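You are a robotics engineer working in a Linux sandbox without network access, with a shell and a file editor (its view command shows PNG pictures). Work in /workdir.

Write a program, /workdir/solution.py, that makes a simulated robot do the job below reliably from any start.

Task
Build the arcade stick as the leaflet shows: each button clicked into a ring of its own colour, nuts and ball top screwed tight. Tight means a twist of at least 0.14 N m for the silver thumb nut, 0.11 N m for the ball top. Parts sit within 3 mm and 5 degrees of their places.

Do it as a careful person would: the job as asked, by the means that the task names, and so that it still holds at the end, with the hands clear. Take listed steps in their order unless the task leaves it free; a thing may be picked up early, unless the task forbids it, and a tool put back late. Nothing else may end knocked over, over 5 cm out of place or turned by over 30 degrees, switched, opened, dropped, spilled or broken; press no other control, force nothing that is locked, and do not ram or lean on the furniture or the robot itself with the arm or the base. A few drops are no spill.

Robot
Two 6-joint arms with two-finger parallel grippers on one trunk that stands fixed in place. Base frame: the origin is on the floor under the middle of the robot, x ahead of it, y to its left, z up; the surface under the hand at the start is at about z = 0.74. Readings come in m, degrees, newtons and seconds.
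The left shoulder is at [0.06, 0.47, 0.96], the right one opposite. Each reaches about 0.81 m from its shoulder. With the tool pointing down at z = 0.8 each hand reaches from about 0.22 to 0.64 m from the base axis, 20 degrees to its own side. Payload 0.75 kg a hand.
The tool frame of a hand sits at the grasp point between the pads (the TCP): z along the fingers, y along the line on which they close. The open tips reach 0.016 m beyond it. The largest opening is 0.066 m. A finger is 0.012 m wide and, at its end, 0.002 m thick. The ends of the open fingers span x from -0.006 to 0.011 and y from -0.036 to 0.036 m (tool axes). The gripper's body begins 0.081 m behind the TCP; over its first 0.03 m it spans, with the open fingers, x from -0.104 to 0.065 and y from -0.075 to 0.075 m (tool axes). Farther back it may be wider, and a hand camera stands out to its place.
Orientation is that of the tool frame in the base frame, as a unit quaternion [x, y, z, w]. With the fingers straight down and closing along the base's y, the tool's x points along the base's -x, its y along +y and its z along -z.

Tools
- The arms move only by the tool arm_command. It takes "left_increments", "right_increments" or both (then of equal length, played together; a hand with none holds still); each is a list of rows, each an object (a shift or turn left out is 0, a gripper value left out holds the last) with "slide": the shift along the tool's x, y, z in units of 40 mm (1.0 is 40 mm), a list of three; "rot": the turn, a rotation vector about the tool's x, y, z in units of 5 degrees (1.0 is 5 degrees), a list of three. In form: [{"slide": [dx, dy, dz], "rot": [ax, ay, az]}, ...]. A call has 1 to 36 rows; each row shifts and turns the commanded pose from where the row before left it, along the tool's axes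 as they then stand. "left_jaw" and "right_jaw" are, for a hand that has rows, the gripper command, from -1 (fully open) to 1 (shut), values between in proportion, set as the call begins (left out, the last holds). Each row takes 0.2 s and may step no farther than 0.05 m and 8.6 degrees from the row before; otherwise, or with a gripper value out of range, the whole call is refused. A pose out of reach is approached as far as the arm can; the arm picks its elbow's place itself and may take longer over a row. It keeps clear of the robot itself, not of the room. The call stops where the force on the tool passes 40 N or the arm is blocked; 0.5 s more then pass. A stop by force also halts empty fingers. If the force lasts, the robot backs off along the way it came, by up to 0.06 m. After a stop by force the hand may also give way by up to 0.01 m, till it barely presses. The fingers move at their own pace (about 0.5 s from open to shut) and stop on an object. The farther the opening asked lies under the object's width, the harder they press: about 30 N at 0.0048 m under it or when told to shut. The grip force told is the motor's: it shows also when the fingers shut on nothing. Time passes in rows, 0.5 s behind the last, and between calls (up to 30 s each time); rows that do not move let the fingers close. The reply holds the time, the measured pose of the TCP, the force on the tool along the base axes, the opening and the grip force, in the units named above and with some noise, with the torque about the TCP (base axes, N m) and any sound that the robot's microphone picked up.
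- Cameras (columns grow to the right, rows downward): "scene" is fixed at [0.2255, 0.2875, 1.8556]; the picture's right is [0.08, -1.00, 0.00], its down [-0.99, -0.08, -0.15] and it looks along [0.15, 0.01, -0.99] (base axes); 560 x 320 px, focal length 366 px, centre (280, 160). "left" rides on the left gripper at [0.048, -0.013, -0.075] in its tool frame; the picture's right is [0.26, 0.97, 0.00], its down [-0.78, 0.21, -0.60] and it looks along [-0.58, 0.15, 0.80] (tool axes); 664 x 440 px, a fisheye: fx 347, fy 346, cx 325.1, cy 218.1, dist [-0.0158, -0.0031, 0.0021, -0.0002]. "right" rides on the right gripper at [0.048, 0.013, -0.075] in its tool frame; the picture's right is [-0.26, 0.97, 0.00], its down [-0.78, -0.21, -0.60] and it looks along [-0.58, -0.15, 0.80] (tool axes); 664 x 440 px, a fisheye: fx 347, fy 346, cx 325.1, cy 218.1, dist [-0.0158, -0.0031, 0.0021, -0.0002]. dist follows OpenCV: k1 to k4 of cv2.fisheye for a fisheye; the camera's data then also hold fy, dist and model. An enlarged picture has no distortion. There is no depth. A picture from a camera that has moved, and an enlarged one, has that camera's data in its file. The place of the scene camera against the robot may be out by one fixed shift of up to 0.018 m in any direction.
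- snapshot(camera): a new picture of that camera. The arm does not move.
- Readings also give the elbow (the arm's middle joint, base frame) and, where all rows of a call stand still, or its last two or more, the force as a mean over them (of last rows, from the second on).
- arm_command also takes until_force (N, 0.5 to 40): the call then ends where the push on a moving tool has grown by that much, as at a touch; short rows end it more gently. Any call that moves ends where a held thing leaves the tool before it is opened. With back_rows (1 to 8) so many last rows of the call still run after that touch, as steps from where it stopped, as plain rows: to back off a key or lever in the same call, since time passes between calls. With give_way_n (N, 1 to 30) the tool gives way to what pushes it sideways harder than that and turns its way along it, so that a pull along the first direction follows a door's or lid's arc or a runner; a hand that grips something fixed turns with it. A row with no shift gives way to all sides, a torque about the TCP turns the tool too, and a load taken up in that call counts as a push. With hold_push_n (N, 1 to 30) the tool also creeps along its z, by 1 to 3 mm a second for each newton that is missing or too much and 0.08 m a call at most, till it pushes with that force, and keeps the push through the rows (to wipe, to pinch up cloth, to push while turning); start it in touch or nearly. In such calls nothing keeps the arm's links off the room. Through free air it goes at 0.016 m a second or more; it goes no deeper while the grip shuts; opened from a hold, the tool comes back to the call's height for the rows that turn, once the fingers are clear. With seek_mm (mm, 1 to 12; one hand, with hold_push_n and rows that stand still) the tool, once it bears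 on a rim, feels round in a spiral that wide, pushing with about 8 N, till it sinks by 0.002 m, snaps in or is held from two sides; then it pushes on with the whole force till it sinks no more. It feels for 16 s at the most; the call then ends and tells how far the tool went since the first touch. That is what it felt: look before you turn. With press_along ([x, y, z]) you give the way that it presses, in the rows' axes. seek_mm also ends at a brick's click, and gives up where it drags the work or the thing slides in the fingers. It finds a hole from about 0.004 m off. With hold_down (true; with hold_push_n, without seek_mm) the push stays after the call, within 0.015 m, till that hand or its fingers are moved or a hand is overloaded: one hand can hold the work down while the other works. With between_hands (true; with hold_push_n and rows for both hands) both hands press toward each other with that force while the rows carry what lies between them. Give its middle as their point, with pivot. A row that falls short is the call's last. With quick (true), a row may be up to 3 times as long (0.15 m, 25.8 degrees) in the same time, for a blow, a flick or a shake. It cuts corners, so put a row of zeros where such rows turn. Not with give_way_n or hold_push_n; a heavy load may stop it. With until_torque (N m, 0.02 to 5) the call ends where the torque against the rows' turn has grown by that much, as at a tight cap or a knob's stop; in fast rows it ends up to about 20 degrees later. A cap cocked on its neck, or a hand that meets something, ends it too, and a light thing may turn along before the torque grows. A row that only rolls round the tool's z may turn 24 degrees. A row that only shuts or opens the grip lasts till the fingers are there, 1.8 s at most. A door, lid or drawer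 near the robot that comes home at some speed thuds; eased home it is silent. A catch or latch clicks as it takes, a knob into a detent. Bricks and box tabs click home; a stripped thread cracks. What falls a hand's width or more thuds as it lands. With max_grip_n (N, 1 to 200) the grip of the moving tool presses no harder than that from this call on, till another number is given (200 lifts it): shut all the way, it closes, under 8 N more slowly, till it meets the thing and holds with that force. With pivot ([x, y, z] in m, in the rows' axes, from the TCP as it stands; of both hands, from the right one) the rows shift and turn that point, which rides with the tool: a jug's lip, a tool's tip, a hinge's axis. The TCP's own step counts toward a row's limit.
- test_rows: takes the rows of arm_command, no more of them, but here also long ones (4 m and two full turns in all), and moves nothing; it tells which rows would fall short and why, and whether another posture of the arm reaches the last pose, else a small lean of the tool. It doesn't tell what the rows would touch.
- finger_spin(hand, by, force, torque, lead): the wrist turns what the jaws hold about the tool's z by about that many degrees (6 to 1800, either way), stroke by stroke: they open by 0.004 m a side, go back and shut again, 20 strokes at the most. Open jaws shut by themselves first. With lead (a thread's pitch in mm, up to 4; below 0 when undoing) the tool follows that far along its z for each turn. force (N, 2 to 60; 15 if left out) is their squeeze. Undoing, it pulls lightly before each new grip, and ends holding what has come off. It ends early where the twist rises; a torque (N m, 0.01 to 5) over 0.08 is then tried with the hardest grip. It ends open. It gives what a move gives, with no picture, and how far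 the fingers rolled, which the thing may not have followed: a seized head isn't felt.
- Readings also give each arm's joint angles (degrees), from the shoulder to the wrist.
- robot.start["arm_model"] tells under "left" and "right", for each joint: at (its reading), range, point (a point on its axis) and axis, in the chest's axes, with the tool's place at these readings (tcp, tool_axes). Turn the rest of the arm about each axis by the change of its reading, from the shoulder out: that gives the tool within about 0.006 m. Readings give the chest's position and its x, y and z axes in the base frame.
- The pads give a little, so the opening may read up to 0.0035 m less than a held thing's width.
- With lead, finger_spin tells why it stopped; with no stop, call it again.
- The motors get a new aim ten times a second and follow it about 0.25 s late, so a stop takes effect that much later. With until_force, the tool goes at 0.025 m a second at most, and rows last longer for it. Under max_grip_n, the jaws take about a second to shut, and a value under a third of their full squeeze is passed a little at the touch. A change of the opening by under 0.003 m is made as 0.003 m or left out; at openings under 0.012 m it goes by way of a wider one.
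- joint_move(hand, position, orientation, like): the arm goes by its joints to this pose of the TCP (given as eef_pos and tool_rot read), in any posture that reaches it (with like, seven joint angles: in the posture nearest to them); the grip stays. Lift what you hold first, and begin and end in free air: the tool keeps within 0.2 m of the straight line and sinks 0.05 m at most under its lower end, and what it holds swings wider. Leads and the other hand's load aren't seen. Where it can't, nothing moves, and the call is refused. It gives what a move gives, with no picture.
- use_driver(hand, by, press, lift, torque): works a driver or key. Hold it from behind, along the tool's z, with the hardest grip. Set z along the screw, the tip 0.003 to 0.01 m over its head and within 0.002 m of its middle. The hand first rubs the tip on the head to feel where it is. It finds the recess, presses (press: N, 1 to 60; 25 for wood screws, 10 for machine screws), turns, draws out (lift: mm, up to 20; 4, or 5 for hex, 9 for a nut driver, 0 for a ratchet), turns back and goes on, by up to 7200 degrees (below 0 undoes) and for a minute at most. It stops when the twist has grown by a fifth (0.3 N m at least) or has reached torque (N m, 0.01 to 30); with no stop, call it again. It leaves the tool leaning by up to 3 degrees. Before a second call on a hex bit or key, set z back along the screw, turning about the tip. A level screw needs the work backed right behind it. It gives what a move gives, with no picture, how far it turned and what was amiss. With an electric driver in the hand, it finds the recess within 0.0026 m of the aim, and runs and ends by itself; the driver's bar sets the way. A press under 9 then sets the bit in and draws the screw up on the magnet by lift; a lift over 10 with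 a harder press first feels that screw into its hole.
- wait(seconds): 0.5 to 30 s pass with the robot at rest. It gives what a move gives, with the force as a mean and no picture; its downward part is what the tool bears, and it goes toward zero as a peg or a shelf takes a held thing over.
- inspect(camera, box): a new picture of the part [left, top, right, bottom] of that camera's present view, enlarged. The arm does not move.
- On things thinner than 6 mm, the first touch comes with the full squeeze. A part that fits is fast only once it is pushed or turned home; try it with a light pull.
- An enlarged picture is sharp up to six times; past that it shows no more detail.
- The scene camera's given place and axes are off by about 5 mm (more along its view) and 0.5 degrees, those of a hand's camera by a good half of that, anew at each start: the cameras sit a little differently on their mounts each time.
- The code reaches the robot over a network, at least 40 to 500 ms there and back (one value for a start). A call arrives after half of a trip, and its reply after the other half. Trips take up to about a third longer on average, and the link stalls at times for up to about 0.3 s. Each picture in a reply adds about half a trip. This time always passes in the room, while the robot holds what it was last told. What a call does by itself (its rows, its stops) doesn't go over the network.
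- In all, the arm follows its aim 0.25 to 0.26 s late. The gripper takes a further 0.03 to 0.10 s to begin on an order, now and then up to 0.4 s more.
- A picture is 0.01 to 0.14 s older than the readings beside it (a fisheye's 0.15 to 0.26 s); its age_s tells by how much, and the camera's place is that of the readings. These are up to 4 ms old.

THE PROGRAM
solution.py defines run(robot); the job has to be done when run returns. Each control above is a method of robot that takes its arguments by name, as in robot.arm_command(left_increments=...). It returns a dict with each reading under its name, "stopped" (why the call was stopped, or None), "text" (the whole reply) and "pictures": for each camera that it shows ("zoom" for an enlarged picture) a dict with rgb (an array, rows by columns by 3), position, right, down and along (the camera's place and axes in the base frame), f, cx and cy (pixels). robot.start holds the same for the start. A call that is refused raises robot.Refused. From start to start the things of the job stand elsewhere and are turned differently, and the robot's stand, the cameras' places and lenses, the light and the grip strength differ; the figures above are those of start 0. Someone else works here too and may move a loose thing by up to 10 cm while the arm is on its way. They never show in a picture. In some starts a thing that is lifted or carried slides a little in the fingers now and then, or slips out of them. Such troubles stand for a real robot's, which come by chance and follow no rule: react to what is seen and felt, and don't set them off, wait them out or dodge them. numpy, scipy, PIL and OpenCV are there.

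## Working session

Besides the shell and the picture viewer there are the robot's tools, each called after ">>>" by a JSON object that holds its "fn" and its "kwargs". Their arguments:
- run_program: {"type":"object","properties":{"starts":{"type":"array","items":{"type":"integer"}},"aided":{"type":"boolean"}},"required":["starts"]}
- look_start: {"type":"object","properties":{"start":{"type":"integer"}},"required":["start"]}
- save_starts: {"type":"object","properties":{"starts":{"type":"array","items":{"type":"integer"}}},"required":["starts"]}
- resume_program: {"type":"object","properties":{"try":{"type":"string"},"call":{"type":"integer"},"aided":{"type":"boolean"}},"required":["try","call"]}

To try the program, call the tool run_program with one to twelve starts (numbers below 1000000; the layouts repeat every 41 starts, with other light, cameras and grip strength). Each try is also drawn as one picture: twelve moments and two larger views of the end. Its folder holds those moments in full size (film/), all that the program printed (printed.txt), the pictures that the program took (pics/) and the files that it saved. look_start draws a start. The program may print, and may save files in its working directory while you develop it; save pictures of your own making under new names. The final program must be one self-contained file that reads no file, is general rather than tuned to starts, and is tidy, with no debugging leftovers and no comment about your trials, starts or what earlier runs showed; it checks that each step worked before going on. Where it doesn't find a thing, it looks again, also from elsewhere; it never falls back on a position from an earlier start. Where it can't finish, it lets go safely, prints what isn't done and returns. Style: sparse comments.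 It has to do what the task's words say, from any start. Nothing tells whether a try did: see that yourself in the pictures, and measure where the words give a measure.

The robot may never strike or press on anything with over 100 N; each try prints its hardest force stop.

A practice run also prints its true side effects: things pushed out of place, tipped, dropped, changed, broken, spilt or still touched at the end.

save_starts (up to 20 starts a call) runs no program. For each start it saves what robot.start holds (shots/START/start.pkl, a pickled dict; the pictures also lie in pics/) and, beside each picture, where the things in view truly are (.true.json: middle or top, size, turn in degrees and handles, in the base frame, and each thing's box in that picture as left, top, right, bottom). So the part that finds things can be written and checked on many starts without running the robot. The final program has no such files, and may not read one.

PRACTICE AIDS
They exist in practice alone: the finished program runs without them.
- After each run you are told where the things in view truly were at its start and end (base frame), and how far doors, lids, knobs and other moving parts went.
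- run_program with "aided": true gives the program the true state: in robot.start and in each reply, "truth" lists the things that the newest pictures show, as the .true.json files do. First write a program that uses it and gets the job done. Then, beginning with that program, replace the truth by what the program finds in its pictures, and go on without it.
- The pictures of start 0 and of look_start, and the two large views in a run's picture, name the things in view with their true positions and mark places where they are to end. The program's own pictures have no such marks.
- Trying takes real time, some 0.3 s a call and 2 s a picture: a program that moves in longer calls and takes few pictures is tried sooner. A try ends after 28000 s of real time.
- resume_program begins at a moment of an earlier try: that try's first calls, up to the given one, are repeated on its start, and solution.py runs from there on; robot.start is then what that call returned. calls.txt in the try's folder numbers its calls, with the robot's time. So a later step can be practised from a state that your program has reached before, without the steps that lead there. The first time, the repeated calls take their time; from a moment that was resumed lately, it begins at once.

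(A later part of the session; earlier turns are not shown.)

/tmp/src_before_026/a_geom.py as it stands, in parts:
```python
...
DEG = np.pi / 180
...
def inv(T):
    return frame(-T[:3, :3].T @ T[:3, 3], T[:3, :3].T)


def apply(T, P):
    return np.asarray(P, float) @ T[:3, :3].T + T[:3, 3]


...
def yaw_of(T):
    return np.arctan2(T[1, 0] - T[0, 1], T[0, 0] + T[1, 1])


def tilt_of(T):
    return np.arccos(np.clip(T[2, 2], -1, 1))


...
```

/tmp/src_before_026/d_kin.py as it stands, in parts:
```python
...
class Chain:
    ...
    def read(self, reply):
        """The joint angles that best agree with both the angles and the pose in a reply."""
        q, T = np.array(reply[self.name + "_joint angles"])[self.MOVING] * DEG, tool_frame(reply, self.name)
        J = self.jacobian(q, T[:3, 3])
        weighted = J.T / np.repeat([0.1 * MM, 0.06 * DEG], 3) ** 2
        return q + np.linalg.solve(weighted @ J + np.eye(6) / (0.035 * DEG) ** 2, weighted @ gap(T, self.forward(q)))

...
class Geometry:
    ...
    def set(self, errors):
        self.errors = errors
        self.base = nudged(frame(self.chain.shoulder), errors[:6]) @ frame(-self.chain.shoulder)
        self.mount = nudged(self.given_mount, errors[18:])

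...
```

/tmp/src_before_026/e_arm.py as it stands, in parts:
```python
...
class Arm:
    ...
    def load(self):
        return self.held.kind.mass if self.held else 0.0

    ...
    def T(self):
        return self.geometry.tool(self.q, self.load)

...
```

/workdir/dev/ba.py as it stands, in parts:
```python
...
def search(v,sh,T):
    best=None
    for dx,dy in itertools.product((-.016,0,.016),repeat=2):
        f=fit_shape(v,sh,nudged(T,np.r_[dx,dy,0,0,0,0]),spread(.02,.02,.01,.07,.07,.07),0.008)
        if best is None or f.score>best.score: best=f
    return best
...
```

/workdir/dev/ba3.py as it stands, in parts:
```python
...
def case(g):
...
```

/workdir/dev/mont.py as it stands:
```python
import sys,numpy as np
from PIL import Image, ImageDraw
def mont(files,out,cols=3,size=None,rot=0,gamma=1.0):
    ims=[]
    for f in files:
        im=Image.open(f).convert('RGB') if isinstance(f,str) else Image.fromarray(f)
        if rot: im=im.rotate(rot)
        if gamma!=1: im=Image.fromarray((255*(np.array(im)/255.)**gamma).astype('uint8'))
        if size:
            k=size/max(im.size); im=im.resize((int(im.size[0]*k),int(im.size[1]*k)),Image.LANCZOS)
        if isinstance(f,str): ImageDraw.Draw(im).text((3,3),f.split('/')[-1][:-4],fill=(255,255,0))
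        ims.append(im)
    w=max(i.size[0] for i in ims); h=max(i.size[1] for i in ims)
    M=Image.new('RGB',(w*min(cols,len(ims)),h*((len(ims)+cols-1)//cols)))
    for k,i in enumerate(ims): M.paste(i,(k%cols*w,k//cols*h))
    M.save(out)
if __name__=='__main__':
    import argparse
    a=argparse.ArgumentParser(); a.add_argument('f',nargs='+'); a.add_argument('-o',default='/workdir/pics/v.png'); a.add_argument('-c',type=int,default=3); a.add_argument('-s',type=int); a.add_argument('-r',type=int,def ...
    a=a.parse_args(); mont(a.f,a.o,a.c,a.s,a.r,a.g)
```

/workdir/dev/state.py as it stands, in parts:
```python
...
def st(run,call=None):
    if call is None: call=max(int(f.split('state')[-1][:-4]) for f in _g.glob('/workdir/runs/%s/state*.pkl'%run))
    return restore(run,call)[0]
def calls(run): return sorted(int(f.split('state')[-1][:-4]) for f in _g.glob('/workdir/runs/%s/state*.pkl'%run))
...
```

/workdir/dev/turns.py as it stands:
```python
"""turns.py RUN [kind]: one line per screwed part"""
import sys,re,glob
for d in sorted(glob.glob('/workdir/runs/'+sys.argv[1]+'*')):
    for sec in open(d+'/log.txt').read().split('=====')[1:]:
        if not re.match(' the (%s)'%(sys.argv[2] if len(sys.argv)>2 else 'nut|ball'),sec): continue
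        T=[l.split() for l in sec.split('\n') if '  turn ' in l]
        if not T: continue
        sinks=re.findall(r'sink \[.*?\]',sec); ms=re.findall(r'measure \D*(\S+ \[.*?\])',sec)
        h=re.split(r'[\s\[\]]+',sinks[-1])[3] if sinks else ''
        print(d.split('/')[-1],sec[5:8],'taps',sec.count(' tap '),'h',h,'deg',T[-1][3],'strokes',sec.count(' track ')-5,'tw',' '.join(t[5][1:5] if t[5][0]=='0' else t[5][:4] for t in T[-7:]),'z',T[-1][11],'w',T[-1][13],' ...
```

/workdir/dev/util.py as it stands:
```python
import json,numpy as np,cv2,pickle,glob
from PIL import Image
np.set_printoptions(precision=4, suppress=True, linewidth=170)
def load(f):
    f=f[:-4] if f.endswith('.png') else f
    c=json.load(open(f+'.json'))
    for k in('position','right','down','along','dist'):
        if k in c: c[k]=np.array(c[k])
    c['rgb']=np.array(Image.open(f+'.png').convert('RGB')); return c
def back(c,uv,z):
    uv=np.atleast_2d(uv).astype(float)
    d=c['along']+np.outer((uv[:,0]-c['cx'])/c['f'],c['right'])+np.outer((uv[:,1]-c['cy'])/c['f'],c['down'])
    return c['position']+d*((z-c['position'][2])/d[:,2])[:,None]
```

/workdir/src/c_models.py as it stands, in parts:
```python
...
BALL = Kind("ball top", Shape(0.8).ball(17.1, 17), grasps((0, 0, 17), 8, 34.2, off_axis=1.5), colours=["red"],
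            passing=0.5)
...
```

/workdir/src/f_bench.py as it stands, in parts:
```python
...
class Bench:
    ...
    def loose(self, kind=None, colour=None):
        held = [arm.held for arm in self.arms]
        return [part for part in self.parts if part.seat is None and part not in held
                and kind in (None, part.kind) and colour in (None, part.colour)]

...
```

View /workdir/pics/v.png

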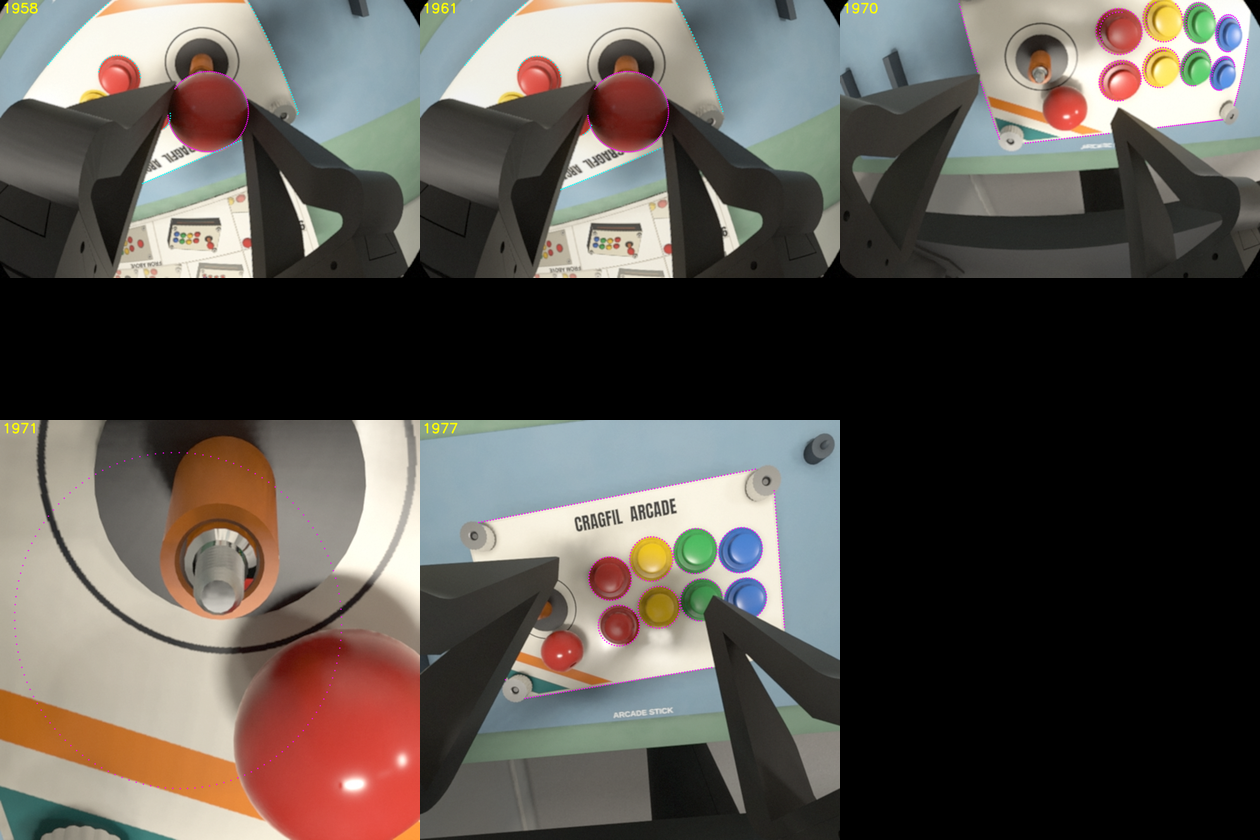

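```bash
cd /workdir; for r in runs/026_start{1,2,3,8,11,12,13} runs/025_start{5,6,8,17}; do echo "${r#runs/}: $(awk '/===== the ball/{f=1} f' $r/log.txt | awk '/measure ball/{m++} /tap/{t=1} t&&/sink|turn /{print} t&&/measure/{exit}' | sed 's/.*sink \[/[/; s/.*turn \([0-9]*\) twist \([^ ]*\) lag [^ ]* drift \([^ ]*\) z \([^ ]*\) width \([^ ]*\).*/T\1 z\4/' | awk '/^\[/{gsub(/[][]/,""); printf "(%s %s h%s f%s) ",$1,$2,$3,$7; next} {printf "%s ",$0}')"; awk '/===== the ball/{f=1} f' $r/log.txt | grep "grip ball" | head -7 | sed 's/.*top //; s/pic.*//' | awk '{gsub(/[][]/,""); printf "%s z%s | ",$1,$4}'; echo; done | cut -c1-260
```

```text
026_start1: (1.5 0.2 h11.2 f-1.2) (-1.4 1.7 h0.9 f-0.4) (1.6 1. h-0.6 f8.8) T152 z23.8 
0.66/116 z-0.2 | 0.59/115 z0.1 | 0.44/127 z-3.1 | 0.41/129 z-0.6 | 0.39/129 z-0.1 | 0.42/128 z-0.1 | 
026_start2: (2.2 -1.1 h13.8 f-0.4) (-0.8 0.4 h2.4 f-1) (-0.7 0.1 h-0.5 f4.4) (-0.2 0.1 h-0.7 f14.8) T160 z21.3 
0.75/123 z-1.7 | 0.72/123 z0.2 | 0.54/127 z-2.8 | 0.59/124 z0.8 | 0.58/124 z0. | 0.62/124 z0. | 
026_start3: (1. -1.1 h10.4 f1.2) (-1.2 1.1 h3.1 f1.5) (-1. 1.1 h2.5 f1.2) (-0.7 0.6 h1.3 f0.8) (-0.1 1.1 h0.2 f8.2) T161 z24.2 
0.56/125 z-3.9 | 0.61/123 z1.3 | 0.47/122 z-3.4 | 0.43/120 z0.6 | 0.52/118 z0.7 | 0.59/118 z0.3 | 
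026_start8: (1.3 -0.5 h11.7 f1.1) (0.9 0.6 h4.6 f1.2) (0.2 1.3 h1.6 f2.8) (1. 0.9 h-0.9 f-0.3) (1.3 0.7 h-0.9 f8.1) T154 z24.2 
0.66/126 z-2.4 | 0.70/122 z0.8 | 0.42/123 z-2. | 0.37/129 z-0.2 | 0.35/130 z-0.1 | 0.54/125 z2.1 | 
026_start11: (1.3 -0.8 h11.4 f1.5) (-1.3 0.2 h3.5 f1.8) (-2.3 1.1 h1.5 f1.8) (-2.5 2.3 h-0.7 f1.6) (-1.4 1.5 h-1.3 f11) T165 z23.9 
0.53/124 z-1.6 | 0.70/125 z-0.5 | 0.44/131 z-3.1 | 0.56/125 z0.9 | 0.57/125 z0. | 0.59/125 z-0. | 
026_start12: (0.8 -0.4 h12.1 f-0.4) (0.3 1. h2.5 f1.1) (-0.1 1.3 h1.2 f0.8) (1.2 0.2 h-1.3 f1.3) (1.4 0.1 h-1.5 f10.4) T156 z24.0 
0.55/134 z-4.1 | 0.56/127 z1. | 0.44/122 z-1.5 | 0.49/120 z-1.4 | 0.47/120 z-0. | 0.47/120 z-0.1 | 
026_start13: (1.2 -1.1 h12.2 f0.7) (-0.1 -1.6 h2.7 f3.6) (0.1 -1.7 h2.5 f4.6) T159 z25.2 
0.66/115 z-3.2 | 0.67/121 z1. | 0.63/122 z-2.9 | 0.43/120 z0.8 | 0.43/120 z0.1 | 0.54/120 z0.2 | 0.43/119 z-0.1 | 
025_start5: (2.4 -0.5 h12.9 f-0.7) (-0.9 -0. h2.3 f-1.5) (-1. 0.2 h1.8 f4.2) (0.2 -0.3 h1.4 f16.7) T16 z26.0 T32 z25.9 T48 z25.9 T64 z25.8 T80 z25.7 T96 z25.7 T112 z25.6 T128 z25.6 T144 z25.6 T160 z25.6 
0.65/123 z-2.2 | 0.71/122 z0.2 | 0.63/121 z-1.8 | 0.68/119 z-0.1 | 0.67/119 z0. | 0.65/119 z-0.1 | 
025_start6: (1. -0.3 h11.6 f-0.6) (-0.9 0.9 h3.7 f-0.5) (-1. 1.5 h1.7 f3.6) (1.9 0.1 h2. f2.6) (3.6 -0.2 h1.7 f16.4) T16 z27.0 T32 z26.7 T48 z26.4 T64 z26.2 T80 z26.1 T96 z26.1 T112 z26.1 T128 z26.0 T144 z26.0 T160 z26.1 
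0.69/123 z-2.4 | 0.66/116 z-2.1 | 0.43/118 z-2. | 0.52/119 z-1.8 | 0.55/119 z-0. | 0.53/119 z0.1 | 
025_start8: (1.6 -0.6 h12.1 f0.1) (-0.6 0.5 h1.6 f4.7) T16 z27.4 T32 z27.3 T48 z27.3 T64 z27.2 T80 z27.0 T96 z26.9 T112 z26.8 T128 z26.6 T144 z26.6 T154 z26.5 
0.58/127 z-2.7 | 0.59/123 z2. | 0.50/125 z-1.4 | 0.51/122 z0.6 | 0.51/122 z0. | 0.58/122 z-0. | 
025_start17: (0.3 -0.4 h8. f-0.5) (0.7 -0.5 h4.4 f0.8) (0.6 0.5 h2.6 f4.8) T16 z27.5 T32 z27.4 T48 z27.4 T64 z27.6 T80 z27.1 T96 z27.0 T112 z27.1 T128 z26.9 T144 z26.8 T160 z26.8 
0.71/127 z-2.2 | 0.57/126 z0.8 | 0.36/127 z-1.4 | 0.40/125 z-1.9 | 0.41/125 z-2.2 | 0.46/124 z-1.5 | 
```

```bash
cd /workdir; for r in runs/026_start{1,2,3,8,11,12,13,14,18}; do echo "${r#runs/026_}: $(awk '/=====/{f=0} /===== the nut/{f=1;n=0;t=0; printf "\n   "} f&&/tap/{t=1; n++} f&&t&&/sink/{s=$0} f&&t&&/turn /{t=0; sub(/.*sink \[/,"",s); gsub(/[][]/,"",s); split(s,a," "); printf "taps%d h%s T%s; ",n,a[3],$4} f&&/TROUBLE/{printf "TROUBLE "}' $r/log.txt | tr '\n' '|' )"; done | cut -c1-220; python3 dev/turns.py 026_start13 nut | cut -c1-200 | head -12
```

```text
start1: |   taps1 h-0.4 T163; |   taps1 h-1.2 T161; |   taps3 h-0.6 T152; |   taps1 h-1.2 T158; 
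start2: |   taps1 h0.1 T156; |   taps1 h0.2 T153; |   taps1 h-0.9 T157; |   taps1 h-0.2 T164; 
start3: |   taps1 h-1. T165; |   taps2 h-1.2 T169; |   taps1 h-1.7 T165; |   taps2 h-1. T90; 
start8: |   taps3 h-1. T157; |   taps1 h-0.8 T162; |   taps1 h-1.1 T158; |   taps1 h-0.6 T90; 
start11: |   TROUBLE taps1 h-0.9 T169; |   taps1 h-1.3 T158; |   taps1 h-1.5 T159; |   taps1 h-1.5 T90; TROUBLE 
start12: |   taps1 h-1.2 T160; |   taps1 h-1.6 T165; |   taps1 h-1.7 T168; |   taps1 h-1.1 T90; 
start13: |   taps2 h-0.5 T158; |   taps2 h-0.4 T163; |   taps1 h-1.4 T153; |   taps1 h-4.9 T49; TROUBLE taps2 h1.3 T47; TROUBLE taps3 h-0.7 T57; 
start14: |   taps3 h0.1 T155; |   taps1 h-0.6 T160; |   TROUBLE TROUBLE taps1 h-1.3 T165; |   TROUBLE TROUBLE TROUBLE TROUBLE TROUBLE TROUBLE TROUBLE TROUBLE 
start18: |   taps1 h-0.7 T90; |   taps3 h-0.5 T152; |   taps2 h-1. T154; |   taps1 h-0.5 T160; 
026_start13 nut taps 2 h -0.5 deg 2182 strokes 7 tw .018 .001 .049 .160 .058 .228 .306 z 10.3 w 20.0 | 0.43/200 [-0.7 -0.3  0.6 -0. 
026_start13 nut taps 2 h -0.4 deg 2153 strokes 7 tw .038 .034 .021 .042 .027 .184 .254 z 11.7 w 20.0 | 0.43/206 [-0.8 -1.5  1.7 -0. 
026_start13 nut taps 1 h -1.4 deg 2168 strokes 7 tw .074 .027 .050 .186 .198 .207 .323 z 10.0 w 20.0 | 0.39/206 [-1.1  0.3 -0.   0. 
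026_start13 nut taps 3 h -0.7 deg 2207 strokes 33 tw .132 .120 .109 .052 .212 .254 .278 z 9.8 w 20.3 | 0.41/204 [-1.2 -0.7  0.3 -0. TROUBLE
```

```bash
cd /workdir; cat > /tmp/a.py <<'E'
exec(open('/workdir/dev/state.py').read())
seen={}
for d in sorted(_g.glob('/workdir/runs/02[2356]_*')):
    run=d.split('/')[-1]; n=int(run[9:])
    try: b=st(run,calls(run)[1 if run[:3]=='022' else 0])
    except Exception as e: continue
    for p in b.loose(BALL): seen.setdefault(n,[]).append(apply(inv(b.site),p.T[:3,3])*1e3)
    if run[:3]=='026': print(n,'tipped',[(p.kind.name,(apply(inv(b.site),p.middle)[:2]*1e3).round().tolist(),round(tilt_of(p.T)/DEG)) for p in b.loose() if tilt_of(p.T)>.1])
for n in sorted(seen): print(n,np.mean(seen[n],0).round(),end='; ')
E
python3 /tmp/a.py | cut -c1-600; python3 - <<'E'
import json,glob
for n in range(20):
    s=set()
    for f in glob.glob('/workdir/shots/%d/pics/*.true.json'%n):
        d=json.load(open(f)); d=d if isinstance(d,list) else d.get('things',d)
        for t in d:
            if 'ball' in t['name']: print(n,f[-20:],t.get('centre'),t.get('size'),t.get('tilt'))
E
```

```text
1 tipped [('button', [-165.0, -261.0], 84), ('button', [-91.0, -475.0], 84)]
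11 tipped []
12 tipped [('nut', [-153.0, -281.0], 17)]
13 tipped [('board', [204.0, 211.0], 13), ('nut', [-162.0, -181.0], 88)]
14 tipped [('board', [213.0, 281.0], 6), ('nut', [-157.0, -411.0], 91)]
18 tipped [('nut', [87.0, -451.0], 91)]
2 tipped [('nut', [-149.0, -297.0], 52), ('button', [19.0, -467.0], 84), ('board', [189.0, 203.0], 12)]
3 tipped [('button', [146.0, -371.0], 42)]
5 tipped []
8 tipped [('button', [140.0, -467.0], 84)]
1 [  34. -393.   -2.]; 2 [ 129. -334.   -1.]; 3 [  88. -321.   -3.]; 5 [ 121. -418.    0.]; 6 [ 143. -385.   -1.]; 7 [ -28. -423.   -3.]; 8 [  88. -359.   -2.]; 11 [ 130. -370.   -1.]; 12 [ 128. -389.    2.]; 13 [ 129. -368.   -0.]; 14 [  73. -350.    1.]; 17 [  98. -387.    2.]; 18 [ -79. -314.   -1.]; 19 [ 139. -421.   -4.]; 
```

```bash
cd /workdir; awk '/===== the weight/{f=1} /===== the lever/{f=0} f' runs/026_start13/log.txt | grep -v "hoist\|patch\|ident\|>\|track\|width\|trying" | cut -c1-110 | awk '{ $2=""; print}' | head -64
```

```text
143  ===== the weight at (-33, -40) mm in the case
143  route drag [ 0. -20. 0.] [0. 0. 0.01] [0.582 0.136 0.75 ] 4.751
145  measure weight 0.83/234 [ 0.4 -1.8 -2.1 -0.2 0. -0.2] pic145
152  grasp [-0.1 0.3 -1. -0.9 0.5 0.2] opening 0.046 lift 1.4
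153  drag 24 [0.582 0.136 0.769] [0.535 0.309 0.769] 0.627 0.5018
154  dragged [ 1.3 6.9 -0.6 0.1 -0.1 0.3] 0.0338
158  route weight left [0. 0. 0.] [0.537 0.314 0.748] [0.413 0.04 0.753] 6.101
160  measure weight 0.51/234 [ 0.3 -0.8 -0.8 0.2 -0.2 0.3] pic160
168  grasp [ 0.4 -0.2 -0.7 -1.2 0.4 -0.1] opening 0.046 lift 1.6
171  grip weight 0.58/184 [ 0.6 -1.7 -1.1 0.4 -0.4 -0.4] pic171
171  apart 0.4967
173  grip weight 0.59/176 [ 0.3 2. 0.1 -2.1 -0.6 -0.9] pic173
173  apart 0.6131
175  grip weight 0.58/182 [ 0.3 -1.1 -0.3 -0.2 -0.7 0. ] pic175
175  apart 0.4262
177  grip weight 0.61/182 [ 0.3 -1.5 -0.4 0.1 -0.8 0.1] pic177
177  apart 0.4298
181  tap [-0. -0.] [ 0.2982 -1.0653]
181  sink [ 1.3 -2.3 10.5 -0.4 -0.2 0.1] -0.3
182  sink [-0.5 0.1 4.7 -0.1 0.4 0.1] 0.5
183  sink [-0.6 0.1 4.3 -0.1 0.4 0.2] 1.5
184  sink [-0.7 0.2 1.7 -0.1 0.5 0.2] 1.7
185  sink [ 0.4 -1. 1.4 -0.3 0. 0.1] -1.3
186  sink [ 0.7 -1.3 -0.3 -0.4 -0.1 0.2] 2.1
187  sink [ 0.8 -1.3 -0.2 -0.4 -0.1 0.2] 12.8
194  measure weight 0.71/234 [ 1. -1.4 0.8 0.2 -0.1 -0. ] pic194
194  apart 2.505
200  route weight left [0. 0. 0.] [0.414 0.039 0.754] [0.413 0.04 0.753] 8.572
202  measure weight 0.58/234 [-0.2 0.4 -0.8 -0.4 0.1 0.1] pic202
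211  grasp [ 0.3 -0.2 1. -0.6 0.6 0.1] opening 0.046 lift -2.3
219  grip weight 0.63/179 [-0. 0.5 0.2 -0.5 -0.1 0.1] pic219
219  apart 0.1505
221  grip weight 0.65/177 [ 0.2 2.2 0.5 -1.4 -0.6 -0.6] pic221
221  apart 0.4795
223  grip weight 0.60/179 [ 0.2 0.7 0.4 -0.7 -0.5 -0.3] pic223
223  apart 0.3441
225  grip weight 0.64/181 [ 0.3 -0.6 -0.1 0.1 -0.6 0. ] pic225
225  apart 0.2675
229  tap [-0. -0.] [ 1.4273 -1.6927]
229  sink [ 1.8 -2.1 7.5 -1. -0.4 -0.1] -1.5
230  sink [ 0.5 -0.9 5.4 -0.7 -0.2 -0.2] -1
231  sink [-0.5 -0.2 2.7 -0.5 0.1 -0.2] 0
232  sink [ 0.3 -0.3 0.3 0. 0.1 -0.1] -0.5
233  sink [ 0.6 -0.7 -0.1 0. 0.1 0.1] 4
234  sink [ 0.7 -1.5 -1. -0.3 -0.2 0.1] 13.2
241  measure weight 0.66/234 [ 1.2 0.1 2.9 1.9 -0.1 -0.2] pic241
241  apart 2.434
247  route weight left [0. 0. 0.] [0.414 0.04 0.755] [0.413 0.039 0.753] 9.725
249  measure weight 0.58/234 [-0. 0.4 0.1 0.2 -0.1 0.2] pic249
259  grasp [ 1.2 1.2 0.3 0.2 -0.1 0.4] opening 0.046 lift 0.9
268  grip weight 0.62/185 [-1. -0.4 -3.8 -1.7 0.4 0.7] pic268
268  apart 1.58
270  grip weight 0.64/180 [-0.1 2.1 1. -1.6 -0.3 -0.7] pic270
270  apart 0.5612
272  grip weight 0.61/185 [-0.1 0.1 0.7 0.2 -1. 0.3] pic272
272  apart 0.5881
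274  grip weight 0.58/185 [ 0.1 0.2 -0. -1. -0.6 -0.1] pic274
274  apart 0.353
276  tap [-0. -0.] [ 0.0887 -0.4508]
276  sink [ 1.1 -1.7 10.5 -0.5 -0.8 -0. ] 0
277  sink [-0.4 0.4 4.5 0.1 -0.3 -0.1] 3
278  sink [-0.5 0.5 3.2 0.2 -0.4 0. ] 0.5
279  sink [ 0.7 -0.1 -0.1 0. -0.1 0. ] 0.5
280  sink [ 1. -1.1 -0.8 -0.2 -0.1 0.1] 11
```

```bash
cd /workdir; for n in 1 2 3 8 11 12 13 14 18; do echo "s$n: $(awk '/===== the weight/{f=1} /===== the lever/{f=0} f' runs/026_start$n/log.txt | awk '/ tap /{t++} /grip weight/{g=1} /measure weight/{g=0; m=$5" "$6" "$7" "$8" "$9} /apart/{if(g) printf "%.1f ",$4; else {printf "[taps %d exam %.1f] ",t,$4; t=0}}')"; done | cut -c1-330
```

```text
s1: 1.9 1.1 0.5 0.6 [taps 2 exam 1.2] 
s2: 1.0 0.7 0.7 0.7 [taps 2 exam 1.4] 
s3: 0.6 0.7 0.5 0.5 [taps 1 exam 2.2] 0.6 0.6 0.5 0.4 1.1 0.7 0.2 0.5 0.5 [taps 15 exam 1.6] 
s8: 0.6 2.4 0.5 0.4 [taps 1 exam 0.5] 
s11: 0.4 0.7 0.2 0.3 [taps 1 exam 1.5] 
s12: 0.4 0.4 0.6 0.5 [taps 10 exam 1.1] 
s13: 0.5 0.6 0.4 0.4 [taps 1 exam 2.5] 0.2 0.5 0.3 0.3 [taps 1 exam 2.4] 1.6 0.6 0.6 0.4 [taps 1 exam 2.5] 0.1 1.4 1.7 0.4 [taps 8 exam 2.0] 0.5 0.5 0.4 0.4 [taps 1 exam 1.5] 
s14: 2.0 2.5 1.0 1.6 [taps 1 exam 1.1] 
s18: 0.8 0.8 0.5 0.5 [taps 1 exam 1.6] 
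```

```bash
cd /workdir; for n in 12 3; do echo "s$n"; awk '/===== the weight/{f=1} /===== the lever/{f=0} f' runs/026_start$n/log.txt | awk '/ tap /{if(s)print t,"->",s; t=$1" "$0; sub(/ *[0-9]+ +[0-9]+s tap/,"",t); s=""} / sink /{s=$0; sub(/.*sink/,"",s)} /measure weight|TROUBLE|track/{if(s)print t,"->",s; s=""; $2=""; print} /grip weight/{g=$0}' | cut -c1-120 | tail -42; done
```

```text
s12
122  measure weight 0.65/234 [0.1 2. 5.4 0.1 0.1 0.2] pic122
141  measure weight 0.66/234 [ 1.6 -2.6 4.1 0.5 0.4 -0.2] pic141
154  track left 0.75/147 [-0.1 -0.1 0.3 0. -0. -0. ] pic154
156  track left 0.44/139 [ 0.2 -0.1 0.4 -0. -0.1 0. ] pic156
158  track left 0.51/123 [-0.3 -2.4 -1.2 0.4 -1.3 0.2] pic158
160 [-0. -0.] [ 0.1723 -0.485 ] ->  [ 0.4 -1.3  7.  -0.  -0.2  0.3] 5
164 [-0.3  0.6] [-0.5536  0.8368] ->  [-0.2  3.6  4.8  1.2  0.3 -0.1] 4.7
171 [ 0.6 -0. ] [ 0.3292 -0.4439] ->  [-1.   1.   5.6  0.7  0.  -0. ] 5.3
177 [1.2 0.9] [0.7468 0.4528] ->  [-0.9 -0.2  6.   1.1 -0.9 -0.3] 6
184 [-1.5 -0.9] [ 0.1125 -2.174 ] ->  [ 1.1 -0.4  5.6  0.1 -0.4 -0.2] 6.7
190 [-1.8 -0. ] [-1.843   0.3555] ->  [1.6 0.9 5.2 0.4 0.1 0.1] 8
196 [1.2 1.5] [1.2481 2.114 ] ->  [-1.1  0.3  6.4  0.9 -0.4  0. ] 6.5
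200 [ 2.1 -0.6] [ 1.7849 -0.1325] ->  [ 0.9 -1.6  7.4 -0.1 -1.2 -0.2] 11.9
204 [-1.5 -1.2] [-1.3335 -1.5123] ->  [-1.9  1.5  8.1  0.5  0.5 -0.1] 5.7
207 [-1.2  1.8] [-1.5657  1.611 ] ->  [ 2.1  0.9  1.6 -0.  -0.2 -0.2] 13.2
217  track left 0.50/414 [ 0.2 2.4 0.2 -0. -0. -0.1] pic217
218  measure weight 0.66/234 [ 0.8 -0.7 0.3 -0. -0.1 -0. ] pic218
s3
106  measure weight 0.77/234 [-1.5 3. 5.9 0.5 0.3 -0.1] pic106
124  measure weight 0.68/234 [ 0.9 -1.4 2.5 -0.1 0.1 0.7] pic124
134  track left 0.68/157 [-0.3 0.7 -0.4 0.1 -0. 0.1] pic134
136  track left 0.42/134 [ 0.2 -0. 0. 0. 0.1 0. ] pic136
138  track left 0.39/127 [-0.2 -0.1 -0. -0. -0. -0.1] pic138
141 [-0. -0.] [ 0.4731 -0.5035] ->  [ 0.8 -0.7  1.4 -0.2  0.   0.2] 4.6
151  track left 0.53/425 [ 0.2 -0.7 0.1 0. -0. -0.1] pic151
152  measure weight 0.74/234 [ 1.2 -1.5 -0.2 0. -0.2 -0. ] pic152
152  TROUBLE <run_path>.Trouble: the weight is not on its seat
158  track left 0.83/744 [-0.2 -0. -0.4 0.1 0. 0.1] pic158
160  measure weight 0.57/234 [-0.2 0.3 -0.9 -0.2 0.1 -0. ] pic160
179  track left 0.66/178 [ 0.2 1.3 -0.5 0. -0.1 -0.1] pic179
181  track left 0.52/138 [ 0.2 -1.6 0.8 0.7 0.5 0.2] pic181
183  track left 0.44/121 [ 3.4 2.5 0.8 -0.5 -0.7 -0.4] pic183
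188 [-0. -0.] [ 0.4733 -0.1837] ->  [-0.1  0.8  4.  -0.1  0.4 -0.3] 7.6
194 [-0.6  0.3] [-0.9913  1.24  ] ->  [-0.7  0.8  3.7 -0.   0.6  0.4] 15.4
199 [-0.3 -0.6] [-0.6858 -0.4162] ->  [ 0.4 -1.6  4.  -0.8  0.3 -0. ] 6.6
202 [1.2 0.3] [0.7279 0.027 ] ->  [-1.1  0.9  3.9  0.1  0.3  0. ] 4.6
206 [-0.  -1.5] [-0.2986 -1.6086] ->  [-1.1 -1.9  3.6 -0.8  0.6 -0.4] 10.7
211 [1.2 1.5] [0.9874 1.5298] ->  [ 0.7 -0.1  4.6  0.1 -0.2  0.3] 6.9
214 [ 1.8 -0.9] [ 2.0362 -0.7933] ->  [ 0.7 -0.5  3.9 -0.6 -0.3 -0.2] 5.1
221 [-1.8 -0.3] [-2.2391 -1.0227] ->  [ 0.3 -0.4  3.2 -0.4  0.5 -0. ] 7.2
229 [-1.2  1.5] [-0.9246  1.4663] ->  [ 1.7 -0.6  3.7  0.2  0.1 -0. ] 8
233 [ 0.9 -1.8] [ 1.0268 -1.8752] ->  [ 0.1  0.   3.4 -0.8 -0.   0. ] 8.6
240 [1.5 1.5] [2.2143 0.5805] ->  [ 1.4 -1.5  3.8 -0.4 -0.6  0.2] 4.8
245 [-1.8  0.9] [-1.2515  1.1446] ->  [-0.2 -1.1  3.1 -0.3  0.8  0.2] 9.6
248  TROUBLE <run_path>.Trouble: the weight did not go in
260  track left 0.84/827 [-3.4 -2.4 -0.4 0.1 0. 0.3] pic260
262  measure weight 0.71/234 [-1.2 0.4 0.4 0.2 0.3 -0.1] pic262
277  track left 0.70/149 [-0.3 0.7 -0.6 0.1 -0. 0. ] pic277
279  track left 0.43/134 [ 0.2 -0. 0.4 0.1 0. 0.1] pic279
281  track left 0.41/127 [ 0.3 -0.8 0.1 0.5 0.2 -0.1] pic281
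285 [-0. -0.] [0.4829 0.4401] ->  [-0.7  0.6  4.7  0.3  0.4  0.2] 5.5
294 [-0.3 -0.3] [-0.019  -0.1175] ->  [-0.5  0.8  4.8  0.2  0.3  0.3] 6
299 [-0.9 -0.3] [-0.6533 -0.1193] ->  [ 1.2 -0.2 -0.2 -0.3 -0.2 -0.2] 11.2
309  track left 0.51/420 [ 0.3 -0.4 -0.1 -0. -0. -0.1] pic309
310  measure weight 0.74/234 [ 0.9 -1. -0. 0.2 -0.3 0. ] pic310
```

```bash
cd /workdir; cat > /tmp/a.py <<'E'
import re,glob,numpy as np,collections
R=collections.defaultdict(list)
for f in sorted(glob.glob('/workdir/runs/026_*/log.txt')):
    kind=None; prev=''; k=0
    for l in open(f):
        m=re.search(r'===== the (\w+)',l)
        if m: kind=m[1]
        m=re.search(r'track \w+ ([\d.]+)/(\d+) \[(.*)\]',l)
        if m:
            g=np.array(m[3].split(),float)
            if ' grip ' in prev or 'apart' in prev: R[kind,min(k,1)].append((float(m[1]),int(m[2]),np.hypot(*g[:2]),g[2])); k+=1
            else:
                R[kind,2].append((float(m[1]),int(m[2]),np.hypot(*g[:2]),g[2]))
                if np.hypot(*g[:2])>3 or abs(g[5])>1: print(f[-15:-8],kind,l.strip()[:90])
        if ' tap ' in l or 'TROUBLE' in l: k=0
        prev=l
for key in sorted(R):
    a=np.array(R[key]); print(key,len(a),'score',np.percentile(a[:,0],[5,50]).round(2),'n',np.percentile(a[:,1],[5,50]).round(),'shift',np.percentile(a[:,2],[50,90,100]).round(1))
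E
python3 /tmp/a.py | cut -c1-140
```

```text
start13 weight 374  463s track left 0.54/380 [-2.1  3.4 -0.3  0.1 -0.1  0.1] pic374
start13 nut 546  687s track left 0.66/72 [ 3.1  2.1 -0.3 -0.  -0.2  1.5] pic546
start13 nut 553  698s track left 0.77/66 [ 2.5  1.7 -0.3  0.  -0.2  1.4] pic553
start13 nut 619  770s track left 0.68/62 [-2.5 -2.3  0.1 -0.1  0.1 -1.3] pic619
start13 nut 633  784s track left 0.63/225 [-3.5 -1.9  0.5 -0.1 -0.1 -1.9] pic633
start13 nut 705  886s track left 0.62/313 [ 5.7 -2.4  0.6 -0.1 -0.1  2.6] pic705
start13 nut 727  916s track left 0.71/297 [-6.   2.9  0.9 -0.2  0.  -2.8] pic727
start13 nut 780  965s track left 0.64/248 [ 4.1 -1.7  1.3 -0.2 -0.1  1.7] pic780
start13 nut 792  978s track left 0.81/102 [-5.   3.1 -0.   0.   0.8 -1.8] pic792
start18 washer 1246 1738s track left 0.58/640 [-7.8  4.1  0.3  0.  -0.1 -1. ] pic1246
_start2 nut 299  406s track left 0.76/115 [ 3.6  1.8  0.9 -0.2 -0.5  1.5] pic299
_start2 nut 532  686s track left 0.88/88 [-2.6  1.8  0.   0.   0.1 -1.1] pic532
_start2 ball 1405 1774s track left 0.73/130 [-1.7  0.2 -0.1 -0.   0.1 -1.1] pic1405
('ball', 0) 16 score [0.69 0.83] n [146. 208.] shift [0.2 0.4 0.4]
('ball', 1) 23 score [0.69 0.84] n [145. 158.] shift [0.  0.5 1.2]
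('ball', 2) 59 score [0.6  0.72] n [161. 240.] shift [0.3 0.8 2.2]
('board', 0) 9 score [0.67 0.74] n [180. 210.] shift [0.4 0.9 1.3]
('board', 1) 18 score [0.47 0.62] n [ 98. 122.] shift [0.2 0.3 1.3]
('board', 2) 17 score [0.55 0.79] n [237. 299.] shift [0.2 0.5 0.9]
('button', 0) 57 score [0.65 0.73] n [283. 356.] shift [0.4 0.8 1.1]
('button', 1) 135 score [0.59 0.71] n [269. 347.] shift [0.2 0.6 2.3]
('button', 2) 76 score [0.63 0.73] n [340. 493.] shift [0.3 0.6 0.9]
('lever', 0) 9 score [0.47 0.54] n [410. 452.] shift [0.6 0.7 1. ]
('lever', 1) 18 score [0.46 0.52] n [420. 457.] shift [0.2 0.4 0.4]
('lever', 2) 12 score [0.47 0.52] n [576. 608.] shift [0.4 0.6 0.7]
('nut', 0) 47 score [0.49 0.63] n [ 80. 265.] shift [0.4 1.1 1.7]
('nut', 1) 99 score [0.49 0.62] n [138. 311.] shift [0.1 0.7 1.3]
('nut', 2) 334 score [0.5  0.64] n [ 69. 269.] shift [0.4 1.3 6.7]
('panel', 0) 9 score [0. 0.] n [0. 0.] shift [0. 0. 0.]
('panel', 1) 18 score [0. 0.] n [0. 0.] shift [0. 0. 0.]
('panel', 2) 9 score [0.66 0.73] n [16. 16.] shift [0.3 0.5 0.6]
('sleeve', 0) 7 score [0.59 0.84] n [140. 245.] shift [0.2 0.5 0.5]
('sleeve', 1) 14 score [0.55 0.86] n [137. 244.] shift [0.1 0.4 0.8]
('sleeve', 2) 8 score [0.6  0.78] n [205. 236.] shift [0.4 0.5 0.6]
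('washer', 0) 7 score [0.57 0.77] n [142. 205.] shift [0.6 1.  1.1]
('washer', 1) 14 score [0.64 0.78] n [133. 195.] shift [0.1 0.4 0.6]
('washer', 2) 15 score [0.66 0.75] n [171. 565.] shift [0.2 0.7 8.8]
('weight', 0) 15 score [0.61 0.68] n [143. 164.] shift [0.6 1.2 4.2]
('weight', 1) 31 score [0.38 0.45] n [117. 136.] shift [0.2 2.1 4.2]
('weight', 2) 23 score [0.48 0.54] n [399. 433.] shift [0.5 1.9 4. ]
```

```bash
cd /workdir; awk '$1>=520 && $1<=800' runs/026_start13/log.txt | grep -v "patch\|ident\|grip\|width 0\|sink\|apart" | sed 's/twist/tw/; s/width/w/' | awk '/turn /{n++; l=$0; if(n==1) f=$0; next} {if(n){sub(/.*turn/,"",l); print "    " n " turns ->" l}; n=0; $2=""; print}' | cut -c1-110 | head -70
```

```text
521  track left 0.48/204 [-0.3 -0.3 0.4 -0. -0.2 0. ] pic521
523  tap [-0. -0.] [-0.5375 0.0902]
528  tap [ 0.6 -0. ] [0.5713 0.6604]
    1 turns -> 158 tw 0.003 lag 0.31 drift 2.5 z 14.2 w 20.0 lift 4.8
536  track left 0.69/208 [ 0.6 -0. 0.7 0. -0. -0. ] pic536
537  measure nut 0.45/205 [-0.1 -0.5 -0.4 -0.1 -0.1 -0. ] pic537
539  track left 0.87/77 [-0.1 0.3 0.1 -0. -0. 0. ] pic539
    1 turns -> 478 tw -0.035 lag 0.61 drift 0.2 z 15.5 w 20.0 lift 1.3
546  track left 0.66/72 [ 3.1 2.1 -0.3 -0. -0.2 1.5] pic546
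    1 turns -> 799 tw -0.004 lag -0.28 drift 0.2 z 13.9 w 20.0 lift 0.2
553  track left 0.77/66 [ 2.5 1.7 -0.3 0. -0.2 1.4] pic553
    1 turns -> 1118 tw 0.048 lag 0.20 drift 0.4 z 13.6 w 20.3 lift 6.6
559  track left 0.80/64 [ 0.8 0.4 -0.1 -0.1 -0.1 0.4] pic559
    4 turns -> 1439 tw 0.036 lag 0.82 drift 0.1 z 12.9 w 20.5 lift 8.2
569  track left 0.80/65 [-1.3 -1. 0.1 -0.1 -0. -0.6] pic569
    20 turns -> 1758 tw -0.011 lag 0.33 drift 0.2 z 12.0 w 20.8 lift 4.6
594  track left 0.83/64 [ 1.1 1. -0. -0. -0.1 0.5] pic594
    20 turns -> 2078 tw -0.000 lag 0.12 drift 0.2 z 11.1 w 20.8 lift 5.9
619  track left 0.68/62 [-2.5 -2.3 0.1 -0.1 0.1 -1.3] pic619
    8 turns -> 2182 tw 0.306 lag 2.09 drift 0.7 z 10.3 w 20.0 lift 2.5
633  track left 0.63/225 [-3.5 -1.9 0.5 -0.1 -0.1 -1.9] pic633
634  measure nut 0.43/200 [-0.7 -0.3 0.6 -0.1 0.2 -0.1] pic634
634  checkpoint 634
634  ===== the nut at (66, 116) mm in the case
634  route nut right [0. 0. 0.] [ 0.533 -0.193 0.748] [ 0.282 -0.014 0.739] relay 49 3.014
637  measure nut 0.45/206 [-0.2 -1.6 0.9 -0.1 0.1 0. ] pic637
644  grasp [-0.5 0.2 -1.1 -0.3 -0.3 -0.1] opening 0.0332 lift 0.4
655  route nut left [0. 0. 0.] [ 0.281 -0.015 0.739] [0.512 0.197 0.809] 3.295e-06
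658  measure nut 0.46/204 [-0.6 0.2 1. 0.1 0.1 0. ] pic658
662  grasp [-0.1 0.5 -0.9 0.3 0.1 0.2] opening 0.0332 lift -0.4
667  track left 0.56/219 [ 0.1 0.4 0.7 0. -0. 0. ] pic667
668  track left 0.56/220 [ 0. 0. -0. 0. -0. -0.] pic668
670  track left 0.51/171 [-0.1 0.5 -0.6 -0.1 -0. -0. ] pic670
673  tap [-0. -0.] [0.0097 0.5618]
678  tap [-0. -0.6] [-0.1746 -0.8698]
    1 turns -> 163 tw 0.031 lag 0.50 drift 2.1 z 14.2 w 20.0 lift 7.7
688  track left 0.50/447 [ 0.1 -0.2 1.1 -0. -0. -0. ] pic688
689  measure nut 0.46/205 [-0.4 -0.6 -0.7 0. -0.2 0. ] pic689
691  track left 0.57/478 [-0.1 -0.3 0.9 -0. -0. 0. ] pic691
    1 turns -> 483 tw 0.044 lag 0.11 drift 0.7 z 16.8 w 20.0 lift 1.3
698  track left 0.61/320 [ 0.6 -0.5 0.9 0. 0. 0.4] pic698
    1 turns -> 804 tw 0.008 lag 0.22 drift 0.3 z 16.4 w 20.0 lift 2.9
705  track left 0.62/313 [ 5.7 -2.4 0.6 -0.1 -0.1 2.6] pic705
    1 turns -> 1125 tw -0.043 lag 0.51 drift 0.4 z 14.6 w 20.0 lift 4.8
712  track left 0.62/294 [-0.5 -0.2 0.8 -0. 0. -0.1] pic712
    4 turns -> 1445 tw 0.026 lag 0.60 drift 0.9 z 10.3 w 20.0 lift 1.8
727  track left 0.71/297 [-6. 2.9 0.9 -0.2 0. -2.8] pic727
    20 turns -> 1765 tw 0.004 lag 0.29 drift 0.2 z 9.8 w 20.0 lift 4.2
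753  track left 0.70/266 [ 1. -0.5 0.8 0. 0.1 0.5] pic753
    20 turns -> 2085 tw 0.034 lag 0.41 drift 0.5 z 12.6 w 20.0 lift 6.1
780  track left 0.64/248 [ 4.1 -1.7 1.3 -0.2 -0.1 1.7] pic780
    5 turns -> 2153 tw 0.254 lag 1.80 drift 0.2 z 11.7 w 20.0 lift 5.4
792  track left 0.81/102 [-5. 3.1 -0. 0. 0.8 -1.8] pic792
793  measure nut 0.43/206 [-0.8 -1.5 1.7 -0.1 -0.3 0.2] pic793
793  checkpoint 793
793  ===== the nut at (-66, -116) mm in the case
793  route nut right [0. 0. 0.] [ 0.466 -0.207 0.749] [ 0.383 -0.036 0.809] 0.008626
796  measure nut 0.44/200 [ 0.4 -1.4 -0.9 -0.1 0.1 0. ] pic796
```

```bash
cd /workdir; cat > dev/brief.sh <<'E'
#!/bin/bash
# brief.sh RUN from to [extra grep -v]
awk -v a=$2 -v b=$3 '$1+0>=a && $1+0<=b' /workdir/runs/$1/log.txt | grep -v "patch\|ident\|width 0\|apart\|checkpoint\|trying again${4:+\\|$4}" | sed 's/twist/tw/; s/width/w/; s/pic[0-9]*$//; s/<run_path>.Trouble: //' | awk '/  turn /{n++; l=$0; next} / sink /{m++; s=$0; next} {if(m){sub(/.*sink/,"",s); print "    " m " sinks ->" s}; m=0; if(n){sub(/.*turn/,"",l); print "    " n " turns ->" l}; n=0; $2=""; print}' | cut -c1-${W:-115}
E
chmod +x dev/brief.sh; dev/brief.sh 026_start13 925 1075 | head -75; cat > /tmp/a.py <<'E'
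exec(open('/workdir/dev/state.py').read())
run='026_start13'
for c in calls(run): b=st(run,c); print(c,(b.case.T[:2,3]*1e3).round(1),round(yaw_of(b.case.T)/DEG,1),end='; ')
E
python3 /tmp/a.py; grep " > " runs/026_start13/log.txt | grep -v "snap\|until_torque\|twist" | cut -c1-170 | head
```

```text
    1 turns -> 2168 tw 0.323 lag 1.99 drift 1.5 z 10.0 w 20.0 lift 3.9
930  track right 0.58/468 [ 0.6 -1.1 0.9 -0. -0.1 -0.5]
931  measure nut 0.39/206 [-1.1 0.3 -0. 0.1 0.2 0. ]
931  ===== the nut at (66, -116) mm in the case
931  route nut right [ 0. -75. 0.] [ 0.277 -0.103 0.754] [ 0.41 -0.146 0.747] relay 105 16.78
933  measure nut 0.40/223 [-1.8 4.7 0.3 2.8 1.7 0.4]
939  grasp [ 0.3 0.8 -0.3 -0. 0.2 -0. ] opening 0.0332 lift 1.2
942  grip nut 0.26/206 [-0.4 -0.2 -1.8 -0.2 0.1 -0.7]
944  grip nut 0.29/211 [-0.6 1.3 -0.3 -0.5 -0.5 0.2]
950  route nut right [ 0. -20. 0.] [ 0.41 -0.15 0.747] [ 0.513 -0.034 0.809] 6.669
952  measure nut 0.37/208 [-0.6 2.5 -2.2 -0.1 0.1 0. ]
961  grasp [ 0.8 1.7 2. -0.1 -1.1 -0. ] opening 0.0332 lift 11.6
964  grip nut 0.35/160 [ 0.4 0.4 -0.8 0.1 0.1 -0. ]
966  grip nut 0.39/157 [ 0.2 0.4 -0.5 -0.1 0.9 -0. ]
966  track right 0.65/354 [ 0.7 -0.3 1. -0. 0. -0.3]
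967  grip nut 0.43/157 [-0. 0.1 0. 0.5 0.2 -0. ]
967  track right 0.65/356 [-0. -0. -0. -0. 0. -0.]
969  grip nut 0.38/158 [-0.1 0. 0.1 0.2 0. 0. ]
969  track right 0.61/311 [ 0.2 0.1 0. -0. -0. -0.1]
973  tap [-0. -0.] [0.1407 0.7217]
    4 sinks -> [-1.  -0.8 -4.9 -0.2  0.1  0.4] 1.4
977  > arm_command {'stopped': 'stopped in row 5 (right hand): the torque grew by the amount asked; the commanded p
    1 turns -> 49 tw -0.013 lag 0.00 drift 1.0 z 12.1 w 20.5 lift 2.7
982  track right 0.76/194 [-0. -0.1 0.7 0. 0. 0.1]
983  measure nut 0.16/205 [-1.1 -0.5 -0.5 0. -0.1 -0. ]
983  TROUBLE the nut does not show in its place
990  track left 0.72/932 [ 0.2 0.2 0.9 -0. -0. -0. ]
993  route nut right [ 0. -15. 0.] [ 0.513 -0.035 0.801] [ 0.514 -0.035 0.809] 8.359
995  measure nut 0.41/208 [-0.3 -0.3 -1.4 -0. 0. -0. ]
996  route nut right [ 0. 25. 0.] [ 0.512 -0.036 0.8 ] [ 0.514 -0.035 0.809] 12.6
998  measure nut 0.30/173 [ 0.2 0.8 -0.1 0.1 0.1 -0. ]
1004  grasp [ 0.5 -0. 0.5 0.5 0.4 0.2] opening 0.0332 lift 1.7
1007  grip nut 0.35/137 [ 0.2 -0.1 0.2 -0.6 -0.2 0. ]
1009  grip nut 0.34/140 [ 0.1 -0.2 -0.2 -0.9 -0.3 0. ]
1009  track right 0.69/456 [ 0.2 0. 0.9 -0.1 -0.1 0.1]
1010  grip nut 0.33/142 [ 0.1 -0.3 0.2 -1.4 -0.4 0. ]
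1010  track right 0.71/456 [ 0.1 -0. 0. -0. -0.1 0. ]
1011  grip nut 0.34/142 [ 0. -0. -0. -0.1 -0.2 0. ]
1011  track right 0.72/456 [ 0.1 -0. 0. -0. -0. 0. ]
1017  tap [-0. -0.] [-0.2803 0.2415]
    5 sinks -> [ 3.6  3.6  1.3  0.9 -0.8 -0.2] 6.5
    1 turns -> 47 tw -0.033 lag -0.10 drift 6.3 z 16.5 w 20.3 lift 6.5
1027  track right 0.52/893 [-0.6 0.4 0.6 -0.1 0. 0.1]
1028  measure nut 0.06/208 [ 2.8 2.1 -1.7 0. -0. -0. ]
1028  TROUBLE the nut does not show in its place
1035  track left 0.71/940 [ 0.5 -0.2 1. 0. -0. -0. ]
1038  route nut right [ 0. 90. 0.] [ 0.53 -0.032 0.822] [0.287 0.003 0.75 ] relay 105 26.06
1040  measure nut 0.51/236 [-1.2 -0.2 0.1 0.7 -0.7 0.6]
1045  grasp [-0.2 0.6 0.5 0.1 -0.3 0.3] opening 0.0332 lift 0.8
1048  grip nut 0.37/203 [ 0. 0.1 -0.3 0.4 -0.1 -0.5]
1050  grip nut 0.50/198 [ 0.2 0.3 -0.7 -0.4 -0.2 0.3]
1056  route nut right [ 0. 60. 0.] [0.286 0.002 0.75 ] [ 0.418 -0.23 0.747] relay 105 17.2
1058  measure nut 0.46/203 [ 2.3 -2.1 1. 0.7 -0.7 0. ]
1066  grasp [-0.2 1. 0.6 -0.3 -0.8 0.3] opening 0.0332 lift 6
1069  grip nut 0.70/162 [ 0.4 0.7 -1.1 -0.4 0.4 0.3]
1071  grip nut 0.59/165 [-1.4 -0.7 -0.5 -0.6 1.2 0. ]
80 [445.8  80. ] 0.1; 143 [445.9  79.9] 0.1; 422 [447.1  80.1] 0.3; 454 [447.   79.5] 0.3; 485 [447.   79.5] 0.3; 634 [447.2  80.1] 0.5; 793 [447.  81.] 1.0; 931 [445.8  80.6] 0.9; 1431 [454.7  79. ] 4.3; 1490 [454.8  79.3] 4.3; 1547 [454.7  79.1] 4.2; 1593 [454.8  79.1] 4.1; 1654 [454.8  79.2] 4.2; 1692 [454.5  79. ] 4.3; 1732 [454.8  78.9] 4.2; 1775 [454.9  78.6] 4.2; 1814 [454.6  78.7] 4.3; 1867 [455.1  79. ] 4.3; 1924 [454.8  79. ] 4.3; 3054 [454.9  78.7] 4.3;  977 1199s    > arm_command {'stopped': 'stopped in row 5 (right hand): the torque grew by the amount asked; the commanded pose is now the measured one', 'stopped in row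 
1098 1366s    > arm_command {'stopped': 'stopped in row 5 (right hand): the torque grew by the amount asked; the commanded pose is now the measured one', 'stopped in row 
2419 2920s    > arm_command {'stopped': 'stopped in row 4 (left hand): the force on the tool passed its limit at 40 N (the readings are from after the stop); the commande
2420 2920s    > arm_command {'stops so far': '1, the hardest at 40 N'}
2421 2921s    > arm_command {'stops so far': '1, the hardest at 40 N'}
2422 2922s    > arm_command {'stops so far': '1, the hardest at 40 N'}
2423 2924s    > arm_command {'stops so far': '1, the hardest at 40 N'}
2424 2926s    > arm_command {'stops so far': '1, the hardest at 40 N'}
2425 2928s    > arm_command {'stops so far': '1, the hardest at 40 N'}
2427 2932s    > arm_command {'stops so far': '1, the hardest at 40 N'}
```

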